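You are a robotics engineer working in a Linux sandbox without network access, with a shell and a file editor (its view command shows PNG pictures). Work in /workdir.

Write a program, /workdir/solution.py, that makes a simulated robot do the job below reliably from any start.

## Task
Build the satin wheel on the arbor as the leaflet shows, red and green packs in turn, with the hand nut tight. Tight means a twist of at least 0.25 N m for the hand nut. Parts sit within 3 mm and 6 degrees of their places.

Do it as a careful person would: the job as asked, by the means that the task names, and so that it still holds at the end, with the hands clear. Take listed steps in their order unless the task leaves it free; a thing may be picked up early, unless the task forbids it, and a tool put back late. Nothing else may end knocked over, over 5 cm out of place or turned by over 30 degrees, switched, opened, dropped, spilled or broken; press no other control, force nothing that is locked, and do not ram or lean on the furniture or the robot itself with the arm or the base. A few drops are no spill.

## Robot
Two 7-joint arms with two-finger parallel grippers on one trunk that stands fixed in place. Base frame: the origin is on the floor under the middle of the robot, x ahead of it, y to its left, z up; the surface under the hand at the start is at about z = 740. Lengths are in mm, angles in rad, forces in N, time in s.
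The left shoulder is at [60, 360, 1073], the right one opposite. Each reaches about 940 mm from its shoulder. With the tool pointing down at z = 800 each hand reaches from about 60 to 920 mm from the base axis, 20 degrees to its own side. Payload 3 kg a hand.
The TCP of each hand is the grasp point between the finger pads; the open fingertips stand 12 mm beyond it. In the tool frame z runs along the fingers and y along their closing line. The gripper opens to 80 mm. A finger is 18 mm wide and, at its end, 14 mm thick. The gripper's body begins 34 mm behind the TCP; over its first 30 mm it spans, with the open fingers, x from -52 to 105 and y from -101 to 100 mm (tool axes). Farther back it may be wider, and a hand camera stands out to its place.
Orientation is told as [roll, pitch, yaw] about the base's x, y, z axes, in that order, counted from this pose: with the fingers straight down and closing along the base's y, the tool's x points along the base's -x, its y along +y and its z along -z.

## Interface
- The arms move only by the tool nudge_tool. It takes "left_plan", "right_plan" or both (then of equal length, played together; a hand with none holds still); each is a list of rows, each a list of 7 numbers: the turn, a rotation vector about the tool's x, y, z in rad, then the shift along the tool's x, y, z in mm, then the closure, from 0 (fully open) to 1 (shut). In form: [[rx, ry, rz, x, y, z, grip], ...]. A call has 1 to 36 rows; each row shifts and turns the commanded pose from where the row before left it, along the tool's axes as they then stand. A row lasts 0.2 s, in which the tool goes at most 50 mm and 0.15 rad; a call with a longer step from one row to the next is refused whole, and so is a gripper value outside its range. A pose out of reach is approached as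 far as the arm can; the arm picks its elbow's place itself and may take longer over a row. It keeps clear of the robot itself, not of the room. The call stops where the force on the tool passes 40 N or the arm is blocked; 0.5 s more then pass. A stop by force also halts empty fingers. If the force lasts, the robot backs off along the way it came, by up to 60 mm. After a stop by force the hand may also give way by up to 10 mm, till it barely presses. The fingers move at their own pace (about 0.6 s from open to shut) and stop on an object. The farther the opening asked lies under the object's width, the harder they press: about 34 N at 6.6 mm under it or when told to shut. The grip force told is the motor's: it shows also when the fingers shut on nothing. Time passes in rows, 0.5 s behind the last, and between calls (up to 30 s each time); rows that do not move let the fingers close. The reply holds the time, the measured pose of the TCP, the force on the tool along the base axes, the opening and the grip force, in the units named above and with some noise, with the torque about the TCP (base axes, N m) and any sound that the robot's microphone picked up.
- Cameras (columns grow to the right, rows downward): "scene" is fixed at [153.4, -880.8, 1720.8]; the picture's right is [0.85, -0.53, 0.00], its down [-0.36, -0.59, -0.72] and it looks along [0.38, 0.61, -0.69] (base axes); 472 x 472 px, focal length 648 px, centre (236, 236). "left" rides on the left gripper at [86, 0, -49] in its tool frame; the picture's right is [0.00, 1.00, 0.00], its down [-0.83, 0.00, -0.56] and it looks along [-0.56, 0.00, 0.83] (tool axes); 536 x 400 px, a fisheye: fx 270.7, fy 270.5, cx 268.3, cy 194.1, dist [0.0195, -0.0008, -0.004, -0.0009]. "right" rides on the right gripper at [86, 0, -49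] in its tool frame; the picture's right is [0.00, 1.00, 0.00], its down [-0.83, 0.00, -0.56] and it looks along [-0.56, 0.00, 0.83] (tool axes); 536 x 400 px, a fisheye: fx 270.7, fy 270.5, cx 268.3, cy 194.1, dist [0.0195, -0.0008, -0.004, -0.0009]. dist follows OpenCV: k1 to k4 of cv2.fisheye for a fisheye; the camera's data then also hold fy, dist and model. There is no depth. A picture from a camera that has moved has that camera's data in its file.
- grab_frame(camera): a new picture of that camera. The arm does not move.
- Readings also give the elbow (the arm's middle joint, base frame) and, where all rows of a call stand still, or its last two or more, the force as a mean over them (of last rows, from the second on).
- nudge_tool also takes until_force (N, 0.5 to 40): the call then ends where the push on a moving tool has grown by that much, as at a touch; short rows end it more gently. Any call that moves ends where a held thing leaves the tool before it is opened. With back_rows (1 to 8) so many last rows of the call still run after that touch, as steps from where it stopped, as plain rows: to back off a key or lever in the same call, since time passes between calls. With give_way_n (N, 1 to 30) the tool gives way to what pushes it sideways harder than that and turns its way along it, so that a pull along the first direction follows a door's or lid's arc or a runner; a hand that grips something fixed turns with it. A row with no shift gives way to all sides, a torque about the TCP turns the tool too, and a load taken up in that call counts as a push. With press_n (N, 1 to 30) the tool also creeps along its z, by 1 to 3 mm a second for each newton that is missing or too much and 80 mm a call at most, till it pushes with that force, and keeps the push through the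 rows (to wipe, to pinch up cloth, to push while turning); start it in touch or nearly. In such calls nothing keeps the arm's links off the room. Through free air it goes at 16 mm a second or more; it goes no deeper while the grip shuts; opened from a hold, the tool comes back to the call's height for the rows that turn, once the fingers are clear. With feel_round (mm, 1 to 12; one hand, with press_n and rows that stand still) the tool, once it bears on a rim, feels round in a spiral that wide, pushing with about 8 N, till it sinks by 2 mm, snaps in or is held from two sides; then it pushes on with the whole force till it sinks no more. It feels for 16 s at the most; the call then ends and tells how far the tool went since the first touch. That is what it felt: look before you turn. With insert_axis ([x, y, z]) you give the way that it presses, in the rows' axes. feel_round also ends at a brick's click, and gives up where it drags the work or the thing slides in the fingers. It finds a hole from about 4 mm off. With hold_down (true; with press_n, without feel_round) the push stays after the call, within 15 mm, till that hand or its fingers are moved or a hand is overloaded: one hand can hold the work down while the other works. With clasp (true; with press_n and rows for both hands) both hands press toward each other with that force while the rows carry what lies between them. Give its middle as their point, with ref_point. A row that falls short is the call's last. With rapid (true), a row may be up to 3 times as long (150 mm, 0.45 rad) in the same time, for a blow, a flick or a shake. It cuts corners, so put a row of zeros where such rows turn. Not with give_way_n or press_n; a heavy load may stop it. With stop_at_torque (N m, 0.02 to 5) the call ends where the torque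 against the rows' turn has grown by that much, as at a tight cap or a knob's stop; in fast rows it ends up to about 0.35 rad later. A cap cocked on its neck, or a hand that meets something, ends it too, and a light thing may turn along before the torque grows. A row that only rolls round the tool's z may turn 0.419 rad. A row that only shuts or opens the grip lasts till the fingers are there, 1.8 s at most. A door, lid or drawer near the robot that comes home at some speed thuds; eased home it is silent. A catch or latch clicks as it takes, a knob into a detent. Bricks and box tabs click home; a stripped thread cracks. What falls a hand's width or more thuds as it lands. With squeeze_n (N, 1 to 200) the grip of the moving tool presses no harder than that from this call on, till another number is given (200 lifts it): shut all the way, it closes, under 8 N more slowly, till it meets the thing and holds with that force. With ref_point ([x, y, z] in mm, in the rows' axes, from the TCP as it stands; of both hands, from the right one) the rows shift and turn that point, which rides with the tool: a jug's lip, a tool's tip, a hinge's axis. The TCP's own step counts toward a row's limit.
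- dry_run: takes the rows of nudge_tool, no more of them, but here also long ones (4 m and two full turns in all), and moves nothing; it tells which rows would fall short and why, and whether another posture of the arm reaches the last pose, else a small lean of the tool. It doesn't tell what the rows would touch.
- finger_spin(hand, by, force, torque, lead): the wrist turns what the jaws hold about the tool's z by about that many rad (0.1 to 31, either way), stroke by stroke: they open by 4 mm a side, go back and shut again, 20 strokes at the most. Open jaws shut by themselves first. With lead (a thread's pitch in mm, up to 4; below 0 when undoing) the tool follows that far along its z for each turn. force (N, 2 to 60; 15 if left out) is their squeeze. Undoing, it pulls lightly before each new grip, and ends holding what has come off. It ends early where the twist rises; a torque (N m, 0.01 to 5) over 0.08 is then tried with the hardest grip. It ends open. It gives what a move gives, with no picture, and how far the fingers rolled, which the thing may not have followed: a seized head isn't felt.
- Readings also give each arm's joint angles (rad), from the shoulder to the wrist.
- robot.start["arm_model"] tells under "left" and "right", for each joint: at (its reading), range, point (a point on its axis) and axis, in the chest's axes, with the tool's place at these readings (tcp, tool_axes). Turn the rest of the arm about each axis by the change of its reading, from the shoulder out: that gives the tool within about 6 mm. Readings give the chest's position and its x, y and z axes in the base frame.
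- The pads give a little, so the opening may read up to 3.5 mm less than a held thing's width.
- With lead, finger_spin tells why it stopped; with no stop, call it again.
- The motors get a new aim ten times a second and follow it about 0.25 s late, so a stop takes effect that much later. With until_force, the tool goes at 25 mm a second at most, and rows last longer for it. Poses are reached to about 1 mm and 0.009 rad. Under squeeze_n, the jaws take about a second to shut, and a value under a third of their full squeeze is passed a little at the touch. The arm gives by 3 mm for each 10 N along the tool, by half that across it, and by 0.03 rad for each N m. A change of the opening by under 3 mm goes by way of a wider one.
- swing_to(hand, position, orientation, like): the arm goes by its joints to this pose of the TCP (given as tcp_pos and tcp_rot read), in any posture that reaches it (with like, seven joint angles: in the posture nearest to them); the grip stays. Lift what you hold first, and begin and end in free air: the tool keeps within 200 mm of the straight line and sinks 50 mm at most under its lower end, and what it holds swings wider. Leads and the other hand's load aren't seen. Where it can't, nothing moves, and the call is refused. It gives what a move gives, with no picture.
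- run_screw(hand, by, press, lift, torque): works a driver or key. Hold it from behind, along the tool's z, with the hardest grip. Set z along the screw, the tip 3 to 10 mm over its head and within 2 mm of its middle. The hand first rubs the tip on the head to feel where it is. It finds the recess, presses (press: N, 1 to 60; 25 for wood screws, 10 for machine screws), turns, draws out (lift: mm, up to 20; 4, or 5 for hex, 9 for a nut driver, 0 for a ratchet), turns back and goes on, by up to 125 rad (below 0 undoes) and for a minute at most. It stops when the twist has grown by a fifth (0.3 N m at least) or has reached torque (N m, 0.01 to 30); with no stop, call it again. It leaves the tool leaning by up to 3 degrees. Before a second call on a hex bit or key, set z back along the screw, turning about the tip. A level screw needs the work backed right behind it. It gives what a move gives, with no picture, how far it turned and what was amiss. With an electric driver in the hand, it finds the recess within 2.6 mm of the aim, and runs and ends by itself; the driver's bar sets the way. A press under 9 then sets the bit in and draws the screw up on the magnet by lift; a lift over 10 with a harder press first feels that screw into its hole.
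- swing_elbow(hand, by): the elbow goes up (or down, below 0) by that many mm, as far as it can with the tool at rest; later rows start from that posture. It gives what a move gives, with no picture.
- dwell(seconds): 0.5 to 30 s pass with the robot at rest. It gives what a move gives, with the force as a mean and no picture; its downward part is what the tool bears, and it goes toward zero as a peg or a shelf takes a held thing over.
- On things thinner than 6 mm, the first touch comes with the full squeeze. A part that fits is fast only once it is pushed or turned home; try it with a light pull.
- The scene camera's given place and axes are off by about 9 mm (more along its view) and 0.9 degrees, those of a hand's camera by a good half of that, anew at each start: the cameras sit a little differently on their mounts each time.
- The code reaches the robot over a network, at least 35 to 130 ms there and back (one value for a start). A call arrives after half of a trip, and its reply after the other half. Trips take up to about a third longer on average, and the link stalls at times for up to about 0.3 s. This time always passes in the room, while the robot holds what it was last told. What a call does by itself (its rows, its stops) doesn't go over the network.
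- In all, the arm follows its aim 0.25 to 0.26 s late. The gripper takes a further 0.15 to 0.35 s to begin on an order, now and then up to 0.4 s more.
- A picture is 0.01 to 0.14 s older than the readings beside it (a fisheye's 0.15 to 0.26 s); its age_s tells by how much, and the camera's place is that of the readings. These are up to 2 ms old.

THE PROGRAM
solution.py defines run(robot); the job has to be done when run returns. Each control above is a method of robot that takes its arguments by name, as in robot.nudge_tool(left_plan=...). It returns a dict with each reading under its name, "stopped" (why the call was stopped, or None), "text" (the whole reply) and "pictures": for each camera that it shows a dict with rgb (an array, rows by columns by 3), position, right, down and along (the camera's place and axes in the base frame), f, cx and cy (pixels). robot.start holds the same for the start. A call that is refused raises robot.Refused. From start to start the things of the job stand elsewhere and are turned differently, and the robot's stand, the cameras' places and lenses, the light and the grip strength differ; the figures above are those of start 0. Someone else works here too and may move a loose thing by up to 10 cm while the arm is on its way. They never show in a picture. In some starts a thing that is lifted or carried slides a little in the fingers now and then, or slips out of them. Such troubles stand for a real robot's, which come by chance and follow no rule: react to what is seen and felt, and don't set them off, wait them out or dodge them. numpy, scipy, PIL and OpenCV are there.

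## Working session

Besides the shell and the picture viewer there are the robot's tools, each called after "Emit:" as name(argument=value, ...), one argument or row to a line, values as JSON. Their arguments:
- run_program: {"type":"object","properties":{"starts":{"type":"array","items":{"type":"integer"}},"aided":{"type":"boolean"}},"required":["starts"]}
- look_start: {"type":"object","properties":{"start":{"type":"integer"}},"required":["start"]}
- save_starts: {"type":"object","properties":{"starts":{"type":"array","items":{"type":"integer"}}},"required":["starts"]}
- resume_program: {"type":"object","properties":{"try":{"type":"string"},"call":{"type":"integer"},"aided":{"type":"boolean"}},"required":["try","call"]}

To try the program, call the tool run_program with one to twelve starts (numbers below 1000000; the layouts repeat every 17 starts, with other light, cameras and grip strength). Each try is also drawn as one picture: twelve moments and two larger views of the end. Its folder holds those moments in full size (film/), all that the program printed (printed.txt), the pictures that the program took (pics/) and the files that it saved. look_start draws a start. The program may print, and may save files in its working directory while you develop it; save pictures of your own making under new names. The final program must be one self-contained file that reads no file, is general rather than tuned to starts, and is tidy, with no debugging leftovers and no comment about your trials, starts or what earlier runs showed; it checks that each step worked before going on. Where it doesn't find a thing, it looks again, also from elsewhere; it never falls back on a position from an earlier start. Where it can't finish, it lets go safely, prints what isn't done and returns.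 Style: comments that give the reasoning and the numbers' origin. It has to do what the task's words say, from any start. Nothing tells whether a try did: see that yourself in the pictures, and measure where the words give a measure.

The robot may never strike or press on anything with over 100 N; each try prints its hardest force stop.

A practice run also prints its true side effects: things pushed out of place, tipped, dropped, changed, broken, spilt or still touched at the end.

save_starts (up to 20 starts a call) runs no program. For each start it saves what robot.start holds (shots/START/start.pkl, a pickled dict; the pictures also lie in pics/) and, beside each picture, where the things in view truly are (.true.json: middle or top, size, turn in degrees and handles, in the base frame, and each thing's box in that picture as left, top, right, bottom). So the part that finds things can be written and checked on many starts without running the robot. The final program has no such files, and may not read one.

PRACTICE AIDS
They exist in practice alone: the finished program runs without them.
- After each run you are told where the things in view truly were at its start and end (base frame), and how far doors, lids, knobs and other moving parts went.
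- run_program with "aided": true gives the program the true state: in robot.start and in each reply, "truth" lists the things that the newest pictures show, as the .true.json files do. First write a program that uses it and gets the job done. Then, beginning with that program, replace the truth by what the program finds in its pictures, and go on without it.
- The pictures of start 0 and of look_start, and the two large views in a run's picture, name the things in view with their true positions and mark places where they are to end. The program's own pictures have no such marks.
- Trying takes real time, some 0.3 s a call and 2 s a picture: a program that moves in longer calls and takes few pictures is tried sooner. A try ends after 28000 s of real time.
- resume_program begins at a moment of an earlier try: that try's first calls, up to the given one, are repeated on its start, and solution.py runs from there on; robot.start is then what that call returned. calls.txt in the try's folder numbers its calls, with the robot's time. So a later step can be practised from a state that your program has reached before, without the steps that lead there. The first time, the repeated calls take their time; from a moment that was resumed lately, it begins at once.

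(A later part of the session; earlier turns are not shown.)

```bash
cd /workdir && wc -l dev/src/* && cat dev/build.sh && cat dev/src/10_base.py dev/src/20_view.py
```

```text
  176 dev/src/10_base.py
  119 dev/src/20_view.py
  100 dev/src/30_fit.py
  244 dev/src/35_parts.py
  258 dev/src/40_find.py
  210 dev/src/50_arm.py
  213 dev/src/60_plan.py
  398 dev/src/80_job.py
 1718 total
#!/bin/bash
# usage: build.sh tail.py ...
cd /workdir; cat dev/src/*.py "$@" > solution.py; python3 -m py_compile solution.py
import collections
import functools
import itertools
import math

import cv2
import numpy as np
from scipy import ndimage
from scipy.optimize import least_squares
from scipy.spatial.transform import Rotation

# ----------------------------------------------------------------------------
# Poses and solids (mm and rad; a pose is a 4 x 4 matrix)
# ----------------------------------------------------------------------------

UP = np.array([0.0, 0.0, 1.0])
DEG = math.pi / 180
FINGERS_DOWN = np.diag([-1.0, 1.0, -1.0, 1.0])  # the tool at roll = pitch = yaw = 0


def shift(x=0.0, y=0.0, z=0.0):
    pose = np.eye(4)
    pose[:3, 3] = x, y, z
    return pose


def turn(x=0.0, y=0.0, z=0.0):
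    """The pose of a rotation vector."""
    pose = np.eye(4)
    pose[:3, :3] = cv2.Rodrigues(np.array([x, y, z], float))[0]
    return pose


def step(six):
    return shift(*six[:3]) @ turn(*six[3:])


def between(a, b):
    """Shift and rotation vector that lead from pose a to pose b, in a's axes."""
    rel = inverse(a) @ b
    return np.r_[rel[:3, 3], Rotation.from_matrix(rel[:3, :3]).as_rotvec()]


def inverse(pose):
    out = np.eye(4)
    out[:3, :3] = pose[:3, :3].T
    out[:3, 3] = -pose[:3, :3].T @ pose[:3, 3]
    return out


def raised(pose, by):
    return shift(z=by) @ pose


def at_height(pose, z):
    return raised(pose, z - pose[2, 3])


def apply(pose, points):
    return np.asarray(points, float) @ pose[:3, :3].T + pose[:3, 3]


def unit(v):
    return v / (np.linalg.norm(v, axis=-1, keepdims=True) + 1e-12)


def wrap(angle, period=2 * math.pi):
    return (angle + period / 2) % period - period / 2


def heading(pose):
    return math.atan2(pose[1, 0], pose[0, 0])


def lean(pose):
    """Angle between the pose's z axis and the vertical, whichever end is up."""
    return math.acos(min(1.0, abs(pose[2, 2])))


def apart(a, b):
    return float(np.linalg.norm(a[:3, 3] - b[:3, 3]))


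def askew(a, b):
    """The angle by which two poses differ."""
    return math.acos(np.clip(((a[:3, :3] * b[:3, :3]).sum() - 1) / 2, -1, 1))


def circle(radius, z, count=48):
    a = np.arange(count) * 2 * math.pi / count
    return np.c_[radius * np.cos(a), radius * np.sin(a), np.full(count, float(z))]


def lattice(xs, ys, z):
    return np.stack(np.meshgrid(xs, ys, [z], indexing="ij"), axis=-1)[:, :, 0]


class Solid:
    """A box, or a cylinder about its z axis."""

    def __init__(self, pose, half, rounded=False):
        self.pose, self.half, self.rounded = pose, np.array(half, float), rounded
        self.middle, self.extent = pose[:3, 3], np.abs(pose[:3, :3]) @ self.half

    @staticmethod
    def box(xs, ys, zs):
        span = np.sort([xs, ys, zs], axis=1)
        return Solid(shift(*span.mean(axis=1)), (span[:, 1] - span[:, 0]) / 2)

    @staticmethod
    def cylinder(radius, low, high):
        return Solid(shift(z=(low + high) / 2), (radius, radius, (high - low) / 2), True)

    def at(self, pose):
        return Solid(pose @ self.pose, self.half, self.rounded)

    def distance(self, points):
        """Signed distance of points from the surface."""
        q = np.abs((points - self.pose[:3, 3]) @ self.pose[:3, :3])
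        if self.rounded:
            q = np.stack([np.hypot(q[..., 0], q[..., 1]), q[..., 2]], axis=-1) - self.half[1:]
        else:
            q = q - self.half
        return np.linalg.norm(np.maximum(q, 0), axis=-1) + np.minimum(q.max(axis=-1), 0)

    def corners(self):
        if self.rounded:
            own = np.vstack([circle(self.half[0], s * self.half[2]) for s in (-1, 1)])
        else:
            own = np.array(list(itertools.product((-1, 1), repeat=3))) * self.half
        return apply(self.pose, own)

    def skin(self, spacing):
        """Points all over the surface."""
        grid = np.stack(np.meshgrid(*[np.linspace(-1, 1, math.ceil(2 * h / spacing) + 1)
                                      for h in self.half]), axis=-1).reshape(-1, 3)
        grid = grid[np.abs(grid).max(axis=1) > 0.999]
        if self.rounded:
            grid[:, :2] = unit(grid[:, :2]) * np.abs(grid[:, :2]).max(axis=1, keepdims=True)
        return apply(self.pose, grid * self.half)

    def hides(self, eye, points):
        """Whether the solid lies between the eye and each point."""
        back = inverse(self.pose)
        start, way = apply(back, eye), (points - eye) @ self.pose[:3, :3] + 1e-9
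        ends = np.stack([(-self.half - start) / way, (self.half - start) / way])
        first, last = ends.min(axis=0).max(axis=-1), ends.max(axis=0).min(axis=-1)
        if self.rounded:
            a, b = (way[:, :2] ** 2).sum(axis=1), way[:, :2] @ start[:2]
            root = np.sqrt(np.maximum(b * b - a * (start[:2] @ start[:2] - self.half[0] ** 2), 0))
            first, last = np.maximum(first, (-b - root) / a), np.minimum(last, (-b + root) / a)
        return (first < last) & (first < 1) & (last > 0)


def hidden(eye, points, solids):
    """Whether any of the solids lies between the eye and each point."""
    out = np.zeros(len(points), bool)
    if len(points):
        low, high = np.minimum(points.min(axis=0), eye), np.maximum(points.max(axis=0), eye)
        for solid in solids:
            if (solid.middle + solid.extent > low).all() and (solid.middle - solid.extent < high).all():
                out |= solid.hides(eye, points)
    return out


def room(points, solids, plenty=25.0):
    """The least distance between the points and the solids; more than plenty is not told."""
    low, high = points.min(axis=0) - plenty, points.max(axis=0) + plenty
    least = plenty
    for solid in solids:
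        if (solid.middle + solid.extent > low).all() and (solid.middle - solid.extent < high).all():
            near = points[(np.abs(points - solid.middle) < solid.extent + plenty).all(axis=1)]
            least = solid.distance(near).min(initial=least)
    return least


# ----------------------------------------------------------------------------
# The hand
# ----------------------------------------------------------------------------

TABLE_Z = 740.0  # from the task
FULL_OPENING = 80.0
TIP = 12.0       # the fingertips stand this far beyond the TCP


def finger_solids(opening):
    """Pad, slanted middle and root of both fingers in the tool frame (read off side views)."""
    return [Solid.box((-x, x), (side * (opening / 2 + inner), side * (opening / 2 + outer)), zs)
            for side in (-1, 1)
            for x, inner, outer, zs in ((9, 0, 14, (-7, TIP)), (10, 8, 20, (-14, -7)),
                                        (10.5, 12, 26, (-34, -14)))]


# The rest of the hand: palm, housing, the block on its back, the camera, the camera's
# rod and the wrist. The outer bounds are the task's, the steps are read off side views.
BODY = [Solid.box((-21, 21), (-101, 100), (-60, -34)), Solid.box((-32, 32), (-103, 103), (-108, -60)),
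        Solid.box((-52, -20), (-20, 20), (-85, -46)), Solid.box((74, 110), (-18, 18), (-86, -47)),
        Solid.box((30, 76), (-8, 8), (-100, -68)), Solid.cylinder(48, -260, -108)]


# ----------------------------------------------------------------------------
# Pictures
# ----------------------------------------------------------------------------

def ramp(value, low, high):
    return np.clip((value - low) / (high - low), 0, 1)


def sample(image, pixels):
    """Bilinear values of an image at an array of (column, row) pairs."""
    flat = pixels.reshape(-1, 2).astype(np.float32)
    count = len(flat)
    flat = np.vstack([flat, np.zeros((256 - count % 256, 2), np.float32)]).reshape(-1, 256, 2)
    out = cv2.remap(image, flat, None, cv2.INTER_LINEAR, borderValue=0)
    return out.reshape((-1,) + image.shape[2:])[:count].reshape(pixels.shape[:-1] + image.shape[2:])


class Camera:
    """A hand's fisheye: its lens, its place on the tool, and how it sees the table's colour."""

    def __init__(self, picture, tool):
        axes = np.array([picture["right"], picture["down"], picture["along"]], float).T
        told = shift(*picture["position"])
        told[:3, :3] = Rotation.from_matrix(axes).as_matrix()
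        self.mount = inverse(tool) @ told  # off by several mm until it is calibrated
        self.focal = np.array([picture["f"], picture["fy"]])
        self.centre = np.array([picture["cx"], picture["cy"]])
        self.lens = np.r_[np.asarray(picture["dist"], float)[::-1], 1.0]
        # The table fills most of the work area, so the median there is its colour.
        view = View(picture, self, tool, FULL_OPENING)
        pixels = view.project(lattice(np.arange(400, 860, 10), np.arange(-500, 500, 10), TABLE_Z))
        self.table_colour = np.median(sample(view.rgb, pixels[view.usable(pixels)]), axis=0)


class View:
    """One picture, with the pose of the tool that carried the camera."""

    def __init__(self, picture, camera, tool, opening):
        self.rgb = np.asarray(picture["rgb"], np.float32)
        self.camera, self.tool, self.opening = camera, tool, opening
        self.maps = {}

    @property
    def pose(self):
        return self.tool @ self.camera.mount

    @property
    def eye(self):
        return self.pose[:3, 3]

    def project(self, points, pose=None):
        pose = self.pose if pose is None else pose
        q = (points - pose[:3, 3]) @ pose[:3, :3]
        off = np.hypot(q[..., 0], q[..., 1]) + 1e-9
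        angle = np.minimum(np.arctan2(off, q[..., 2]), 1.5)
        bent = angle * np.polyval(self.camera.lens, angle * angle)
        return self.camera.centre + self.camera.focal * q[..., :2] * (bent / off)[..., None]

    def usable(self, pixels):
        """Whether pixels show the room rather than the lens's rim, the palm or a finger."""
        if "free" not in self.maps:
            rows, columns = self.rgb.shape[:2]
            free = np.zeros((rows, columns), np.uint8)
            cv2.circle(free, tuple(int(c) for c in self.camera.centre), int(1.04 * self.camera.focal[0]), 1, -1)
            free[:2] = free[-2:] = free[:, :2] = free[:, -2:] = 0
            palm = [Solid.box((-21, 21), (y, y + 25), (-60, -34)) for y in range(-100, 100, 25)]
            for solid in finger_solids(self.opening) + palm:
                outline = self.project(apply(self.tool, solid.skin(12)))
                cv2.fillConvexPoly(free, cv2.convexHull(outline.round().astype(np.int32)), 0)
            self.maps["free"] = cv2.erode(free, np.ones((5, 5), np.uint8)).astype(np.float32)
        return sample(self.maps["free"], pixels) > 0.99

    def likeness(self, colour):
        """How much each pixel looks like a material, from 0 to 1.

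        Hues are log ratios against the table's colour, which takes out the lamp, the
        camera's cast and the shadows. The limits lie midway between the materials' values.
        """
        if colour not in self.maps:
            level = np.log((cv2.GaussianBlur(self.rgb, (0, 0), 0.7) + 4) / (self.camera.table_colour + 4))
            red, blue, light = level[..., 0] - level[..., 1], level[..., 2] - level[..., 1], level[..., 1]
            grey = ramp(blue - red, 0.06, 0.2) * ramp(red, -0.36, -0.26) * ramp(-blue, -0.5, -0.4)
            self.maps[colour] = {
                "red": lambda: ramp(red, 0.3, 0.7) * ramp(blue, -0.35, -0.15),
                "green": lambda: ramp(-red, 0.3, 0.6) * ramp(-blue, -0.2, 0.0),
                "brass": lambda: ramp(-blue, 0.4, 0.8),
                "wood": lambda: ramp(-blue, 0.1, 0.25) * ramp(red, 0.05, 0.2),
                "grey": lambda: grey,
                "paper": lambda: ramp(blue - red, 0.03, 0.1),
                "black": lambda: np.maximum(grey * np.interp(-light, (0.1, 0.35, 0.8), (0, 0.6, 1)),
                                            ramp(-light, 0.9, 1.4) * ramp(-abs(red), -0.35, -0.2)),
            }[colour]().astype(np.float32)
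        return self.maps[colour]
```

```bash
cd /workdir && cat dev/src/30_fit.py dev/src/35_parts.py
```

```text
# ----------------------------------------------------------------------------
# Fitting known shapes to the edges in pictures
# ----------------------------------------------------------------------------

class Edge:
    """Points on a shape's edge, each with the edge's direction and the way into the material.

    With a colour, the edge is where that material ends; without, any step in the picture.
    """

    def __init__(self, points, along, inward, colour=None):
        self.points, self.along, self.inward, self.colour = points, along, inward, colour

    def only(self, keep):
        return Edge(self.points[keep], self.along[keep], self.inward[keep], self.colour)


def along_corners(corners, spacing):
    """Evenly spread points, and their directions, on a closed polygon."""
    sides = np.roll(corners, -1, axis=0) - corners
    ends = np.cumsum(np.linalg.norm(sides, axis=1))
    at = np.arange(spacing / 2, ends[-1], spacing)
    side = np.searchsorted(ends, at)
    along = unit(sides[side])
    return corners[side] + sides[side] - along * (ends[side] - at)[:, None], along


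def silhouette(corners, eye, colour, spacing):
    """The outline of the corners' convex hull, seen from the eye."""
    middle = corners.mean(axis=0)
    ahead = unit(middle - eye)
    across = unit(np.cross(ahead, [0.31, 0.95, 0.03]))
    q = (corners - eye) @ np.c_[across, np.cross(ahead, across), ahead]
    hull = cv2.convexHull((q[:, :2] / np.maximum(q[:, 2:], 1)).astype(np.float32), returnPoints=False)
    points, along = along_corners(corners[hull.ravel()], spacing)
    return Edge(points, along, unit(middle - points), colour)


def rim(corners, colour, spacing, hole=False):
    """The border of a level face, given anticlockwise; for a hole the material lies outside."""
    points, along = along_corners(corners, spacing)
    return Edge(points, along, np.cross(UP, along) * (-1 if hole else 1), colour)


def in_picture(view, pose, edge, blockers):
    """The edge's unhidden points, their pixels and their outward normals in the picture."""
    world = apply(pose, edge.points)
    edge = edge.only(view.usable(view.project(world)) & ~hidden(view.eye, world, blockers))
    pixels, ahead, inside = (view.project(apply(pose, edge.points + 0.3 * way))
                             for way in (0, edge.along, edge.inward))
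    normals = unit((ahead - pixels)[:, ::-1] * [1, -1])
    normals *= -np.sign(((inside - pixels) * normals).sum(axis=1))[:, None]
    return edge, pixels, normals


class Sighting:
    """Where one picture really shows an edge: for each point, a line in the picture."""

    def __init__(self, view, pose, edge, blockers, reach):
        edge, pixels, normals = in_picture(view, pose, edge, blockers)
        offsets = np.arange(-reach - 4, reach + 2.1, 0.5)
        scan = pixels[:, None] + offsets[:, None] * normals[:, None]
        slope = np.linalg.norm(ndimage.gaussian_filter1d(sample(view.rgb, scan), 1.3, axis=1, order=1), axis=2)
        merit = np.sqrt(slope)
        if edge.colour:
            # The material has to end here: gone 2 px outside, and there 2 px inside, or 4 px
            # where a bright background bleeds into a shadow.
            like = sample(view.likeness(edge.colour), scan)
            inside = np.maximum(np.roll(like, 4, axis=1), 0.7 * np.roll(like, 8, axis=1))
            merit = merit * np.maximum(inside - np.roll(like, -4, axis=1) - 0.25, 0)
        peak = (slope >= np.roll(slope, 1, axis=1)) & (slope > np.roll(slope, -1, axis=1)) & (slope > 0.8)
        merit *= peak * view.usable(scan) * (np.abs(offsets) <= reach) * np.exp(-0.5 * (offsets / reach) ** 2)
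        rows = np.flatnonzero(merit.max(axis=1) > 0)
        best = merit[rows].argmax(axis=1)
        before, top, after = (slope[rows, best + k] for k in (-1, 0, 1))
        self.offsets = offsets[best] + 0.25 * (after - before) / (2 * top - before - after)
        self.view, self.colour, self.sought = view, edge.colour, len(pixels)
        self.points, self.normals = edge.points[rows], normals[rows]
        self.lines = (pixels[rows] * self.normals).sum(axis=1) + self.offsets

    def misses(self, pose, camera=None):
        return (self.view.project(apply(pose, self.points), camera) * self.normals).sum(axis=1) - self.lines


def solve(misses, spread, scale, start=None):
    """The numbers that bring the misses (px) to zero, each kept within about its spread.

    One Gauss-Newton step with Cauchy weights: misses well over the scale count as outliers.
    """
    start = np.zeros(len(spread)) if start is None else start
    now, x = misses(start), start / spread
    slopes = np.stack([misses(start + 1e-3 * nudge) - now for nudge in np.diag(spread)], axis=1) * 1e3
    at_zero = now - slopes @ x
    for _ in range(8):
        # Neighbouring points share their errors, so each one counts for a fraction only.
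        weights = 0.5 / (scale ** 2 + (at_zero + slopes @ x) ** 2)
        x = np.linalg.solve(slopes.T @ (slopes * weights[:, None]) + np.eye(len(x)), -slopes.T @ (weights * at_zero))
    return x * spread


# ----------------------------------------------------------------------------
# The things of the job. Sizes were measured in close views; z = 0 is the underside.
# ----------------------------------------------------------------------------

PLATE_Z, SHOULDER_Z, SHAFT_Z, STUD_Z = 10.5, 45.0, 115.0, 135.0
BOLTS = [Solid.cylinder(6, 0, 15).at(shift(x, y)) for x in (-46, 46) for y in (-46, 46)]
ARBOR = [Solid.box((-60, 60), (-60, 60), (0, PLATE_Z)), Solid.cylinder(26, 0, 20), Solid.cylinder(20, 0, SHOULDER_Z),
         Solid.cylinder(10, 0, SHAFT_Z), Solid.cylinder(6, 0, STUD_Z)] + BOLTS
RACK_FLOOR, RACK = 8.0, Solid.box((-92, 92), (-40, 40), (0, 17))
# The leaflet, from the middle of its foot line: a card 420 x 300 that leans back by 28 degrees.
LEAFLET = [Solid.box((0, 6), (-210, 210), (0, 301)).at(turn(y=28 * DEG)),
           Solid.box((110, 195), (-210, 210), (0, 200)), Solid.box((20, 195), (-210, 210), (0, 35))]
CHAMFER = 0.6  # at both ends of a bore


def yaws(count, period=2 * math.pi):
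    return [turn(z=period * k / count) for k in range(count)]


def both_ends(height):
    """The two ways to stand for a part that is alike at the top and the bottom."""
    return [np.eye(4), shift(z=height) @ turn(x=math.pi)]


def grounded(kind, attitude, floor=0.0):
    """The pose of a part that rests over the origin in that attitude."""
    middle = attitude[:3, 2] * kind.height / 2
    return shift(-middle[0], -middle[1], floor - apply(attitude, kind.hull)[:, 2].min()) @ attitude


def tipped(angle):
    """The attitude of a part that is tipped about the y axis, with its own x axis along that one."""
    return turn(y=angle) @ turn(z=math.pi / 2)


class Grasp:
    """A pose of the tool in a part's frame, and the part's width between the pads."""

    def __init__(self, pose, width):
        self.pose, self.width = pose, width

    @staticmethod
    def fan(point, yaw, pitches, width):
        """Grasps that pitch about one closing line, on which the pads bear 6 mm beyond the TCP."""
        return [Grasp(shift(*point) @ yaw @ turn(y=pitch * DEG) @ shift(z=6) @ FINGERS_DOWN, width)
                for pitch in pitches]


# Pitches in degrees: to mount a part, to move it, and to turn it over.
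SLIGHT, STEEP, ALL_ROUND = range(-24, 25, 12), range(-60, 61, 12), range(-180, 180, 6)


class Ring:
    """A round part with a bore.

    period: the turn after which it looks the same (0: any turn). sure: the share of its edges
    that has to fit for it to count as seen. stages: the attitudes, a quarter turn apart and
    the upright one first, in which it can be put down. outline: the corners of what has its
    colour; blanks: the outlines on its faces that have not.
    """

    period, sure, stages = 0.0, 0.5, 1

    def __init__(self, name, colour, radius, height, bore, grip_z):
        self.name, self.colour, self.height, self.bore, self.grip_z = name, colour, height, bore, grip_z
        self.width, self.solids = 2 * radius, [Solid.cylinder(radius, 0, height)]
        self.hull = self.outline = self.solids[0].corners()
        self.blanks, self.ends = [circle(bore, height, 12)], both_ends(height)

    def rests(self):
        """The ways it can lie, as poses over a spot on the table: flat there or on a rack, or on its edge."""
        return [np.eye(4), shift(z=RACK_FLOOR)] + [yaw @ grounded(self, tipped(90 * DEG)) for yaw in yaws(12, math.pi)]

    @functools.lru_cache(None)
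    def grasps(self, mounting):
        return [grasp for yaw in yaws(24)
                for grasp in Grasp.fan((0, 0, self.grip_z), yaw, SLIGHT if mounting else STEEP, self.width)]

    def edges(self, eye):
        edges = [silhouette(self.outline, eye, self.colour, 2)]
        if eye[2] > self.height + 10:
            front = rim(self.outline[self.outline[:, 2] == self.height], None, 2.5)
            lower, upper = (rim(circle(self.bore, z), None, 1.5, hole=True) for z in (CHAMFER, self.height - CHAMFER))
            through = lower.points + (eye - lower.points) * self.height / eye[2]
            edges += [upper, front.only(((eye - front.points) * front.inward).sum(axis=1) < -20),
                      lower.only(np.hypot(through[:, 0], through[:, 1]) < self.bore - 1)]
        return edges


class Nut(Ring):
    """Six lobes, 48 mm over the tips and 42 over the flats, on a steel boss."""

    period, stages = 60 * DEG, 3
    BOSS = Solid.cylinder(15, 0, 10)

    def __init__(self):
        super().__init__("hand nut", "black", 24, 26, 6.5, 16)
        a = np.arange(72) * 5 * DEG
        lobes = (22.3 + 1.7 * np.cos(6 * a))[:, None] * np.c_[np.cos(a), np.sin(a)]
        self.width, self.outline = 42, np.vstack([np.c_[lobes, np.full(72, z)] for z in (10, self.height)])
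        self.solids, self.ends = [self.BOSS, Solid.cylinder(24, 10, self.height)], [np.eye(4)]
        self.blanks.append(circle(15, 0, 24))
        self.hull = np.vstack([self.outline, self.blanks[1]])

    def rests(self):
        """On either face, on two lobes, or on two lobes and the rim of the boss."""
        return ([yaw @ grounded(self, tipped(angle * DEG), floor)
                 for angle in (0, 180) for floor in (0, RACK_FLOOR) for yaw in yaws(4, self.period)]
                + [yaw @ grounded(self, tipped(angle * DEG)) for angle in (59, 90) for yaw in yaws(24)])

    @functools.lru_cache(None)
    def grasps(self, mounting):
        """To be screwed on, it is held across the flats and along the tool's axis; else also by the tips."""
        return [grasp for k, yaw in enumerate(yaws(12)) if not (mounting and k % 2)
                for grasp in Grasp.fan((0, 0, self.grip_z), yaw, [0] if mounting else ALL_ROUND, (42, 48)[k % 2])]

    def edges(self, eye):
        edges = super().edges(eye)
        if eye[2] < 0:
            edges = [edges[0].only(~Solid.cylinder(17, 0, 10).hides(eye, edges[0].points)),
                     rim(circle(15, CHAMFER), None, 2)]
        return edges


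class Hub(Ring):
    """Its polished side mirrors the table, so only its top has a colour of its own."""

    period, sure = 45 * DEG, 0.75
    CHAMBER = 20.8  # from the axis to the middle of a slot's wide part

    def __init__(self):
        super().__init__("hub", "grey", 29, 40, 10.4, 31)
        self.outline = circle(29, self.height)
        slot = [(28.9, -2.3), (24.3, -2.3), (24.3, -4.5), (17.3, -4.5)]
        slot = np.c_[slot + [(x, -y) for x, y in slot[::-1]], np.full(8, self.height)]
        self.top = np.vstack([apply(yaw, np.vstack([slot, self.outline[1:6]])) for yaw in yaws(8)])

    def rests(self):
        return super().rests()[:2]

    def edges(self, eye):
        side = silhouette(self.hull, eye, None, 2.5)
        return [rim(self.top, None, 1.5), side.only(side.points[:, 2] < self.height - 1)]


class Pack:
    """Fleece sheets in a clamp with a T-shaped foot; x runs from the foot to the fleece's end."""

    period, sure, stages, length, width, height = 2 * math.pi, 0.6, 2, 60.0, 16.0, 39.0
    FLEECE = Solid.box((-10.3, 30), (-7.8, 7.8), (0, 39))
    CLAMP = Solid.box((-17, -10.3), (-5.9, 5.9), (0, 39))
    HEAD = Solid.box((-30, -24), (-4, 4), (3.2, 35.8))  # without its tapered ends
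    solids, blanks, ends = [FLEECE, CLAMP, HEAD], [], both_ends(height)

    def __init__(self, colour):
        self.name, self.colour = colour + " pack", colour
        self.hull = np.vstack([solid.corners() for solid in self.solids])
        # The sheets' edges are rounded.
        self.outline = np.vstack([Solid(self.FLEECE.pose, half).corners()
                                  for half in self.FLEECE.half - 0.6 * (1 - np.eye(3))])

    def rests(self):
        """Upright or on its side, on the table or a rack; or with one end or one edge up on something.

        The fleece is a square slab, so these leave open at which of its edges the foot is.
        """
        ways = [shift(z=z) @ turn(*np.multiply(attitude, DEG)) @ inverse(self.FLEECE.pose) for z, attitude in (
            (19.5, (0, 0)), (27.5, (0, 0)), (27, (0, 17)), (27, (0, -17)),
            (8, (90, 0)), (21, (90, 0)), (16, (65, 0)), (16, (115, 0)))]
        return [yaw @ way for way in ways for yaw in yaws(12, math.pi)]

    @functools.lru_cache(None)
    def grasps(self, mounting):
        """High on the fleece's sides, so that the fingers stay out of the narrow gaps near the hub.

        To be mounted, the foot has to face the camera. Held by its ends instead, a pack that
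        lies on its side can be stood up by pitching the tool.
        """
        if mounting:
            return Grasp.fan((7, 0, 30), np.eye(4), SLIGHT, self.width)
        return ([grasp for yaw in yaws(2) for grasp in Grasp.fan((7, 0, 30), yaw, STEEP, self.width)]
                + [grasp for yaw in yaws(4)[1::2] for z in (8, 31)
                   for grasp in Grasp.fan((0, 0, z), yaw, ALL_ROUND, self.length)])

    def edges(self, eye):
        # Seen from the foot's side, too little of the fleece shows beside the clamp to tell its colour.
        fleece = silhouette(self.outline, eye, self.colour, 2)
        edges = [fleece.only(~hidden(eye, fleece.points, [Solid(self.CLAMP.pose, (3, 8, 19)), self.HEAD]))]
        near = np.linalg.norm(eye) < 200  # only then are the foot's edges some pixels apart
        for order, spacing in (([1, 3, 7, 5], 0.7), ([0, 4, 6, 2], 0.7), ([0, 1, 5, 4], 2), ([2, 6, 7, 3], 2)):
            face = self.CLAMP.corners()[order]  # the clamp's top, bottom and sides
            outward = unit(face.mean(axis=0) - self.CLAMP.middle)
            if (eye - face[0]) @ outward > 15:
                points, along = along_corners(face, spacing)
                border = Edge(points, along, np.cross(along, outward))
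                seam = border.only(border.inward[:, 0] < -0.5)
                edges.append(Edge(seam.points, seam.along, -seam.inward, self.colour))
                edges += [border] if near else []
        if near:
            head = silhouette(self.HEAD.corners(), eye, None, 1.2)
            edges.append(head.only((head.points[:, 2] < 35) & ~hidden(eye, head.points, self.solids[:2])))
        return edges


FLANGE = Ring("flange", "black", 29, 10, 10.4, 7.5)
COLLAR = Ring("brass collar", "brass", 16, 12, 10.6, 7.5)
HUB, NUT, RED, GREEN = Hub(), Nut(), Pack("red"), Pack("green")


class Part:
    def __init__(self, kind, pose):
        self.kind, self.pose = kind, pose

    @property
    def middle(self):
        return apply(self.pose, UP * self.kind.height / 2)

    @property
    def solids(self):
        return placed(self.kind.solids, self.pose)

    @property
    def skin(self):
        return np.vstack([solid.skin(8) for solid in self.solids])

    @property
    def lowest(self):
        return apply(self.pose, self.kind.hull)[:, 2].min()

    @property
    def tip(self):
        """The angle by which it is off upright."""
        return math.acos(np.clip(self.pose[2, 2], -1, 1))

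    def right_way_up(self):
        """Tell the pose with its z axis up, if the part is alike at both ends."""
        self.pose = max((self.pose @ end for end in self.kind.ends), key=lambda pose: pose[2, 2])
        return self


def placed(solids, pose):
    return [solid.at(pose) for solid in solids]
```

```bash
cd /workdir && cat dev/src/40_find.py
```

```text
# ----------------------------------------------------------------------------
# Finding things on the table
# ----------------------------------------------------------------------------

CELL = 3.0
PLAN_X, PLAN_Y = np.arange(300, 1020, CELL), np.arange(-700, 700, CELL)


def plan(views, colour, z):
    """A map of the level z: how much the pictures agree that the material is there."""
    spots = lattice(PLAN_X, PLAN_Y, z)
    total, weight = np.zeros(spots.shape[:2]), np.full(spots.shape[:2], 1e-6)
    for view in views:
        steep = unit(view.eye - spots)[..., 2]
        near = steep > 0.5  # flatter sights could meet the other hand
        pixels = view.project(spots[near])
        share = view.usable(pixels) * steep[near] ** 3
        total[near] += share * sample(view.likeness(colour), pixels)
        weight[near] += share
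    return (total / weight).astype(np.float32)


def peaks(chart, blur, least):
    """Places in a plan where the material is densest, the best first."""
    smooth = cv2.GaussianBlur(chart, (0, 0), blur / CELL)
    i, j = np.nonzero((smooth == ndimage.maximum_filter(smooth, 7)) & (smooth > least))
    return [np.array([PLAN_X[i[k]], PLAN_Y[j[k]], TABLE_Z]) for k in np.argsort(-smooth[i, j])]


def best_place(chart, inside, around, angles):
    """Score and pose at which a plan is fullest under one box and emptiest in a larger one round it."""
    axis = np.arange(-240, 241, CELL)
    found = []
    for angle in angles:
        spots = apply(turn(z=-angle), lattice(axis, axis, 1))
        core = inside.distance(spots) < 0
        band = (around.distance(spots) < 0) & ~core
        match = cv2.filter2D(chart, -1, core / core.sum() - band / band.sum())
        i, j = np.unravel_index(match.argmax(), match.shape)
        found.append((match[i, j], shift(PLAN_X[i], PLAN_Y[j], TABLE_Z) @ turn(z=angle)))
    return max(found, key=lambda item: item[0])


def find_arbor(views):
    score, pose = best_place(plan(views, "grey", TABLE_Z + PLATE_Z), ARBOR[0], Solid.box((-80, 80), (-80, 80), (0, 2)),
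                             np.arange(-45, 45, 7.5) * DEG)
    return pose if score > 0.5 else None


def find_leaflet(views):
    """It faces the robot, and its foot line parts paper from table."""
    score, pose = best_place(plan(views, "paper", TABLE_Z), Solid.box((0, 21), (-210, 210), (0, 2)),
                             Solid.box((-21, 21), (-235, 235), (0, 2)), np.arange(-20, 21, 2) * DEG)
    return pose if score > 0.4 else None


def find_racks(views):
    chart, racks = plan(views, "wood", TABLE_Z + RACK_FLOOR), []
    while True:
        score, pose = best_place(chart, RACK, Solid.box((-104, 104), (-52, 52), (0, 2)), np.arange(0, 180, 3) * DEG)
        if score < 0.55:
            return racks
        racks.append(pose)
        chart[RACK.at(pose).distance(lattice(PLAN_X, PLAN_Y, TABLE_Z + 1)) < 10] = 0


def arbor_edges(eye):
    """The arbor's sharp edges as the eye sees them; the plate's come first.

    Only the plate's far edges are used: at the near ones its side blurs into its shadow.
    """
    plate = rim(apply(turn(z=45 * DEG), circle(59 * math.sqrt(2), PLATE_Z, 4)), "grey", 4)
    plate = plate.only(((eye - plate.points) * plate.inward).sum(axis=1) > 0)
    shoulder = rim(circle(20.1, SHOULDER_Z - 0.4), None, 2)
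    shaft = silhouette(Solid.cylinder(10, SHOULDER_Z, SHAFT_Z - 2).corners(), eye, None, 3)
    return [plate.only(~Solid.cylinder(23, 0, STUD_Z).hides(eye, plate.points)),
            shoulder.only(~Solid.cylinder(10.2, SHOULDER_Z + 0.5, STUD_Z).hides(eye, shoulder.points)),
            shaft.only(np.abs(shaft.along[:, 2]) > 0.9), rim(circle(4.95, STUD_Z), None, 1.5)]


def calibrate(views, arbor):
    """Fit the camera's mount and the arbor's place together, from views all round the arbor.

    Returns the arbor's pose and the share of its edges that the pictures then confirm.
    """
    camera = views[0].camera
    for reach in (24, 16, 12, 8, 5, 3, 2, 2):
        # While the error is large, only the plate's edges cannot be mistaken for others.
        sightings = [Sighting(view, arbor, edge, [], reach) for view in views
                     for edge in arbor_edges(apply(inverse(arbor), view.eye))[:1 if reach > 6 else None]]

        def moved(x):
            return arbor @ shift(x[6], x[7]) @ turn(z=x[8])

        x = solve(lambda x: np.concatenate([s.misses(moved(x), s.view.pose @ step(x[:6])) for s in sightings]),
                     np.array([5, 5, 8, 0.02, 0.02, 0.02, 8, 8, 0.05]), 0.2 * reach)
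        camera.mount, arbor = camera.mount @ step(x[:6]), moved(x)
    return arbor, sum((np.abs(s.misses(arbor)) < 1).sum() for s in sightings) / sum(s.sought for s in sightings)


def refine(part, views, blockers, spread, reaches=(6, 4, 3, 2, 2), axes=None):
    """Move a part to where the pictures show its edges. Returns the share of them that fit.

    spread: how far it may be off in shift and turn, along the given axes (else the base's).
    """
    frame = shift(*part.middle)
    frame[:3, :3] = np.eye(3) if axes is None else axes[:3, :3]
    own, total = inverse(frame) @ part.pose, np.zeros(6)
    # The shapes are true to about 0.25 mm, which from close by is no longer lost in a pixel.
    slack = 0.75 + 0.25 * max(view.camera.focal[0] / np.linalg.norm(view.eye - part.middle) for view in views)
    for reach in reaches:
        sightings = []
        for view in views:
            edges = part.kind.edges(apply(inverse(part.pose), view.eye))
            coloured = [edge for edge in edges if edge.colour]
            # Far from the fit, an edge of no particular colour is easily taken for another.
            sightings += [Sighting(view, part.pose, edge, blockers, reach * slack)
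                          for edge in (coloured if coloured and reach > 3 else edges)]
        total = solve(lambda x: np.concatenate([s.misses(frame @ step(x) @ own) for s in sightings]),
                      np.array(spread) + 1e-4, 0.25 * reach * slack, total)
        part.pose = frame @ step(total) @ own
    judged = [s for s in sightings if s.colour] or sightings
    fitting = sum((np.abs(s.misses(part.pose)) < 1.2 * slack).sum() for s in judged)
    return fitting / max(20, sum(s.sought for s in judged))


class Patch:
    """The table round a spot as one picture shows it: above 0 where it has the colour, below where not."""

    STEP, SIZE, SLIDE = 1.5, 40, 12  # mm a cell; cells from the middle of a template, and beyond it

    def __init__(self, view, spot, colour, blockers):
        self.eye, self.spot = view.eye, spot
        axis = np.arange(-self.SIZE - self.SLIDE, self.SIZE + self.SLIDE + 1) * self.STEP
        spots = spot + lattice(axis, axis, 0)
        pixels = view.project(spots)
        # A fixture spoils a ray also from behind, by lending it its colour; the low plate lends only grey.
        floor = TABLE_Z + (0 if colour == "grey" else PLATE_Z + 1)
        ground = self.eye + (spots.reshape(-1, 3) - self.eye) * (self.eye[2] - floor) / (self.eye[2] - spot[2])
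        free = view.usable(pixels) & ~hidden(self.eye, ground, blockers).reshape(pixels.shape[:2])
        self.evidence = ((2 * sample(view.likeness(colour), pixels) - 1) * free).astype(np.float32)

    def response(self, part):
        """How much colour the part's silhouette covers, for each slide of it over the patch."""
        image, outline = np.zeros((2 * self.SIZE + 1,) * 2, np.float32), apply(part.pose, part.kind.outline)
        blanks = [apply(part.pose, blank) for blank in part.kind.blanks]
        facing = [blank for blank in blanks if (blank.mean(axis=0) - part.middle) @ (self.eye - part.middle) > 0]
        for corners in [outline] + facing:
            flat = self.eye + (corners - self.eye) * (self.spot[2] - self.eye[2]) / (corners[:, 2:] - self.eye[2])
            cells = ((flat - self.spot)[:, 1::-1] / self.STEP + self.SIZE) * 16
            cv2.fillConvexPoly(image, cv2.convexHull(cells.round().astype(np.int32)), int(corners is outline), shift=4)
        return cv2.matchTemplate(self.evidence, image, cv2.TM_CCORR)


def best_views(views, spot, count=4):
    """The nearest of the views that look down steeply on the spot."""
    good = [view for view in views if unit(view.eye - spot)[2] > 0.65 and view.usable(view.project(spot))]
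    return sorted(good, key=lambda view: np.linalg.norm(view.eye - spot) / unit(view.eye - spot)[2])[:count]


def guesses(kinds, views, spot, blockers):
    """Parts whose silhouettes explain the colour near a spot: the best first, one for each way to lie."""
    patches = [Patch(view, spot + UP * kinds[0].outline[:, 2].mean(), kinds[0].colour, blockers) for view in views]
    scored, best = [], {}
    for part in (Part(kind, shift(*spot) @ rest) for kind in kinds for rest in kind.rests()):
        response = sum(patch.response(part) for patch in patches)
        cell = np.array(np.unravel_index(response.argmax(), response.shape))
        scored.append((response.max(), Part(part.kind, shift(*(cell - Patch.SLIDE) * Patch.STEP) @ part.pose)))
    for score, part in sorted(scored, key=lambda item: -item[0]):
        if score > 0:
            best.setdefault((part.kind, *part.pose[2].round(2)[2:]), part)
    return list(best.values())


def turn_hub(hub, views, blockers):
    """Set the hub's turn: its slots are darker than the lands between them."""
    ring = apply(hub.pose, circle(Hub.CHAMBER, HUB.height, 96))
    wave, total = np.exp(2j * math.pi * 8 * np.arange(96) / 96), 0
    for view in views:
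        pixels = view.project(ring)
        seen = view.usable(pixels) & ~hidden(view.eye, ring, blockers)
        if seen.any():
            level = np.log(sample(view.rgb, pixels[seen]).sum(axis=1) + 10)
            total += (level.mean() - level) @ wave[seen]
    hub.pose = hub.pose @ turn(z=np.angle(total) / 8)


def bare_foot(pack, views):
    """How much the top of a pack's clamp looks like metal."""
    faces = pack.pose[2, :3]
    half = np.where(np.abs(faces) == np.abs(faces).max(), 0, Pack.CLAMP.half - 1.5)
    top = Pack.CLAMP.middle + np.sign(faces) * (half == 0) * Pack.CLAMP.half
    points = apply(pack.pose, Solid(shift(*top), half).skin(3))
    return np.mean([sample(view.likeness("grey"), view.project(points)).mean() for view in views])


def turn_pack(pack, views):
    """Put the foot at that edge of the fleece where metal shows, and the pack's z up if it stands."""
    ways = [Part(pack.kind, pack.pose @ Pack.FLEECE.pose @ turn(y=k * math.pi / 2) @ inverse(Pack.FLEECE.pose))
            for k in range(4)]
    pack.pose = max(ways, key=lambda way: bare_foot(way, views) - (way.lowest < TABLE_Z - 8)).right_way_up().pose


# Spreads for refine. Between the pads a part can only slide and pitch, along the tool's axes.
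ANYHOW, ON_ITS_FLOOR = (6, 6, 5, 0.15, 0.15, 0.15), (6, 6, 0, 0, 0, 0.15)
ON_THE_ARBOR, IN_THE_FINGERS = (0.4, 0.4, 5, 0.02, 0.02, 0.1), np.array([4, 0.3, 4, 0.01, 0.15, 0.01])
FROM_CLOSE = (9, 6, 4, 3, 2, 2)  # its reaches for a picture from about 100 mm, where 1 mm is 3 px


def pin_down(part, views, blockers, racks):
    """Turn a guess into a pose. Returns the share of the edges that fit, and the part."""
    if part.kind is HUB:
        turn_hub(part, views, blockers)
    if isinstance(part.kind, Pack):
        refine(part, views, blockers, ANYHOW, (6, 4, 3))
        turn_pack(part, views)
    share = refine(part, views, blockers, ANYHOW)
    if part.right_way_up().tip < 8 * DEG:
        # Level, it most likely stands on the table or a rack; knowing that sharpens the rest.
        racked = any(RACK.at(rack).distance(np.r_[part.middle[:2], TABLE_Z + 1]) < 0 for rack in racks)
        level = Part(part.kind, shift(*part.middle[:2], TABLE_Z + racked * RACK_FLOOR) @ turn(z=heading(part.pose)))
        level_share = refine(level, views, blockers, ON_ITS_FLOOR)
        if level_share > share - 0.1:
            return level_share, level
    return share, part


def identify(kinds, views, spot, blockers, racks):
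    """Fits of the best guesses at a spot, until one is beyond doubt."""
    views, fits = best_views(views, spot + 20 * UP), []
    for part in guesses(kinds, views, spot, blockers)[:3] if views else []:
        fits.append(pin_down(part, views, blockers, racks))
        if fits[-1][0] > 0.9:
            break
    return fits


def find_parts(views, fixtures, racks, wanted):
    """The loose parts that the views show: the clearest ones, as many as are wanted of each kind."""
    found = []
    for kinds, blur, least in (((RED,), 5, 0.3), ((GREEN,), 5, 0.3), ((COLLAR,), 8, 0.2),
                               ((FLANGE, NUT), 13, 0.22), ((HUB,), 13, 0.35)):
        if not set(kinds) & set(wanted):
            continue
        for spot in peaks(plan(views, kinds[0].colour, TABLE_Z + kinds[0].outline[:, 2].mean()), blur, least):
            solids = [solid for share, part in found if share > 0.8 for solid in part.solids]
            if abs(spot[1]) < 600 and all(solid.distance(spot + 20 * UP) > 3 for solid in solids + fixtures):
                found += identify(kinds, views, spot, fixtures, racks)
    parts, solids, wanted = [], list(fixtures), list(wanted)
    for share, part in sorted(found, key=lambda item: -item[0]):
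        # What would stand inside another thing is a picture on the leaflet, or a part seen twice.
        if part.kind in wanted and share > part.kind.sure and room(part.skin, solids) > -3:
            wanted.remove(part.kind)
            parts.append(part)
            solids += part.solids
    return parts
```

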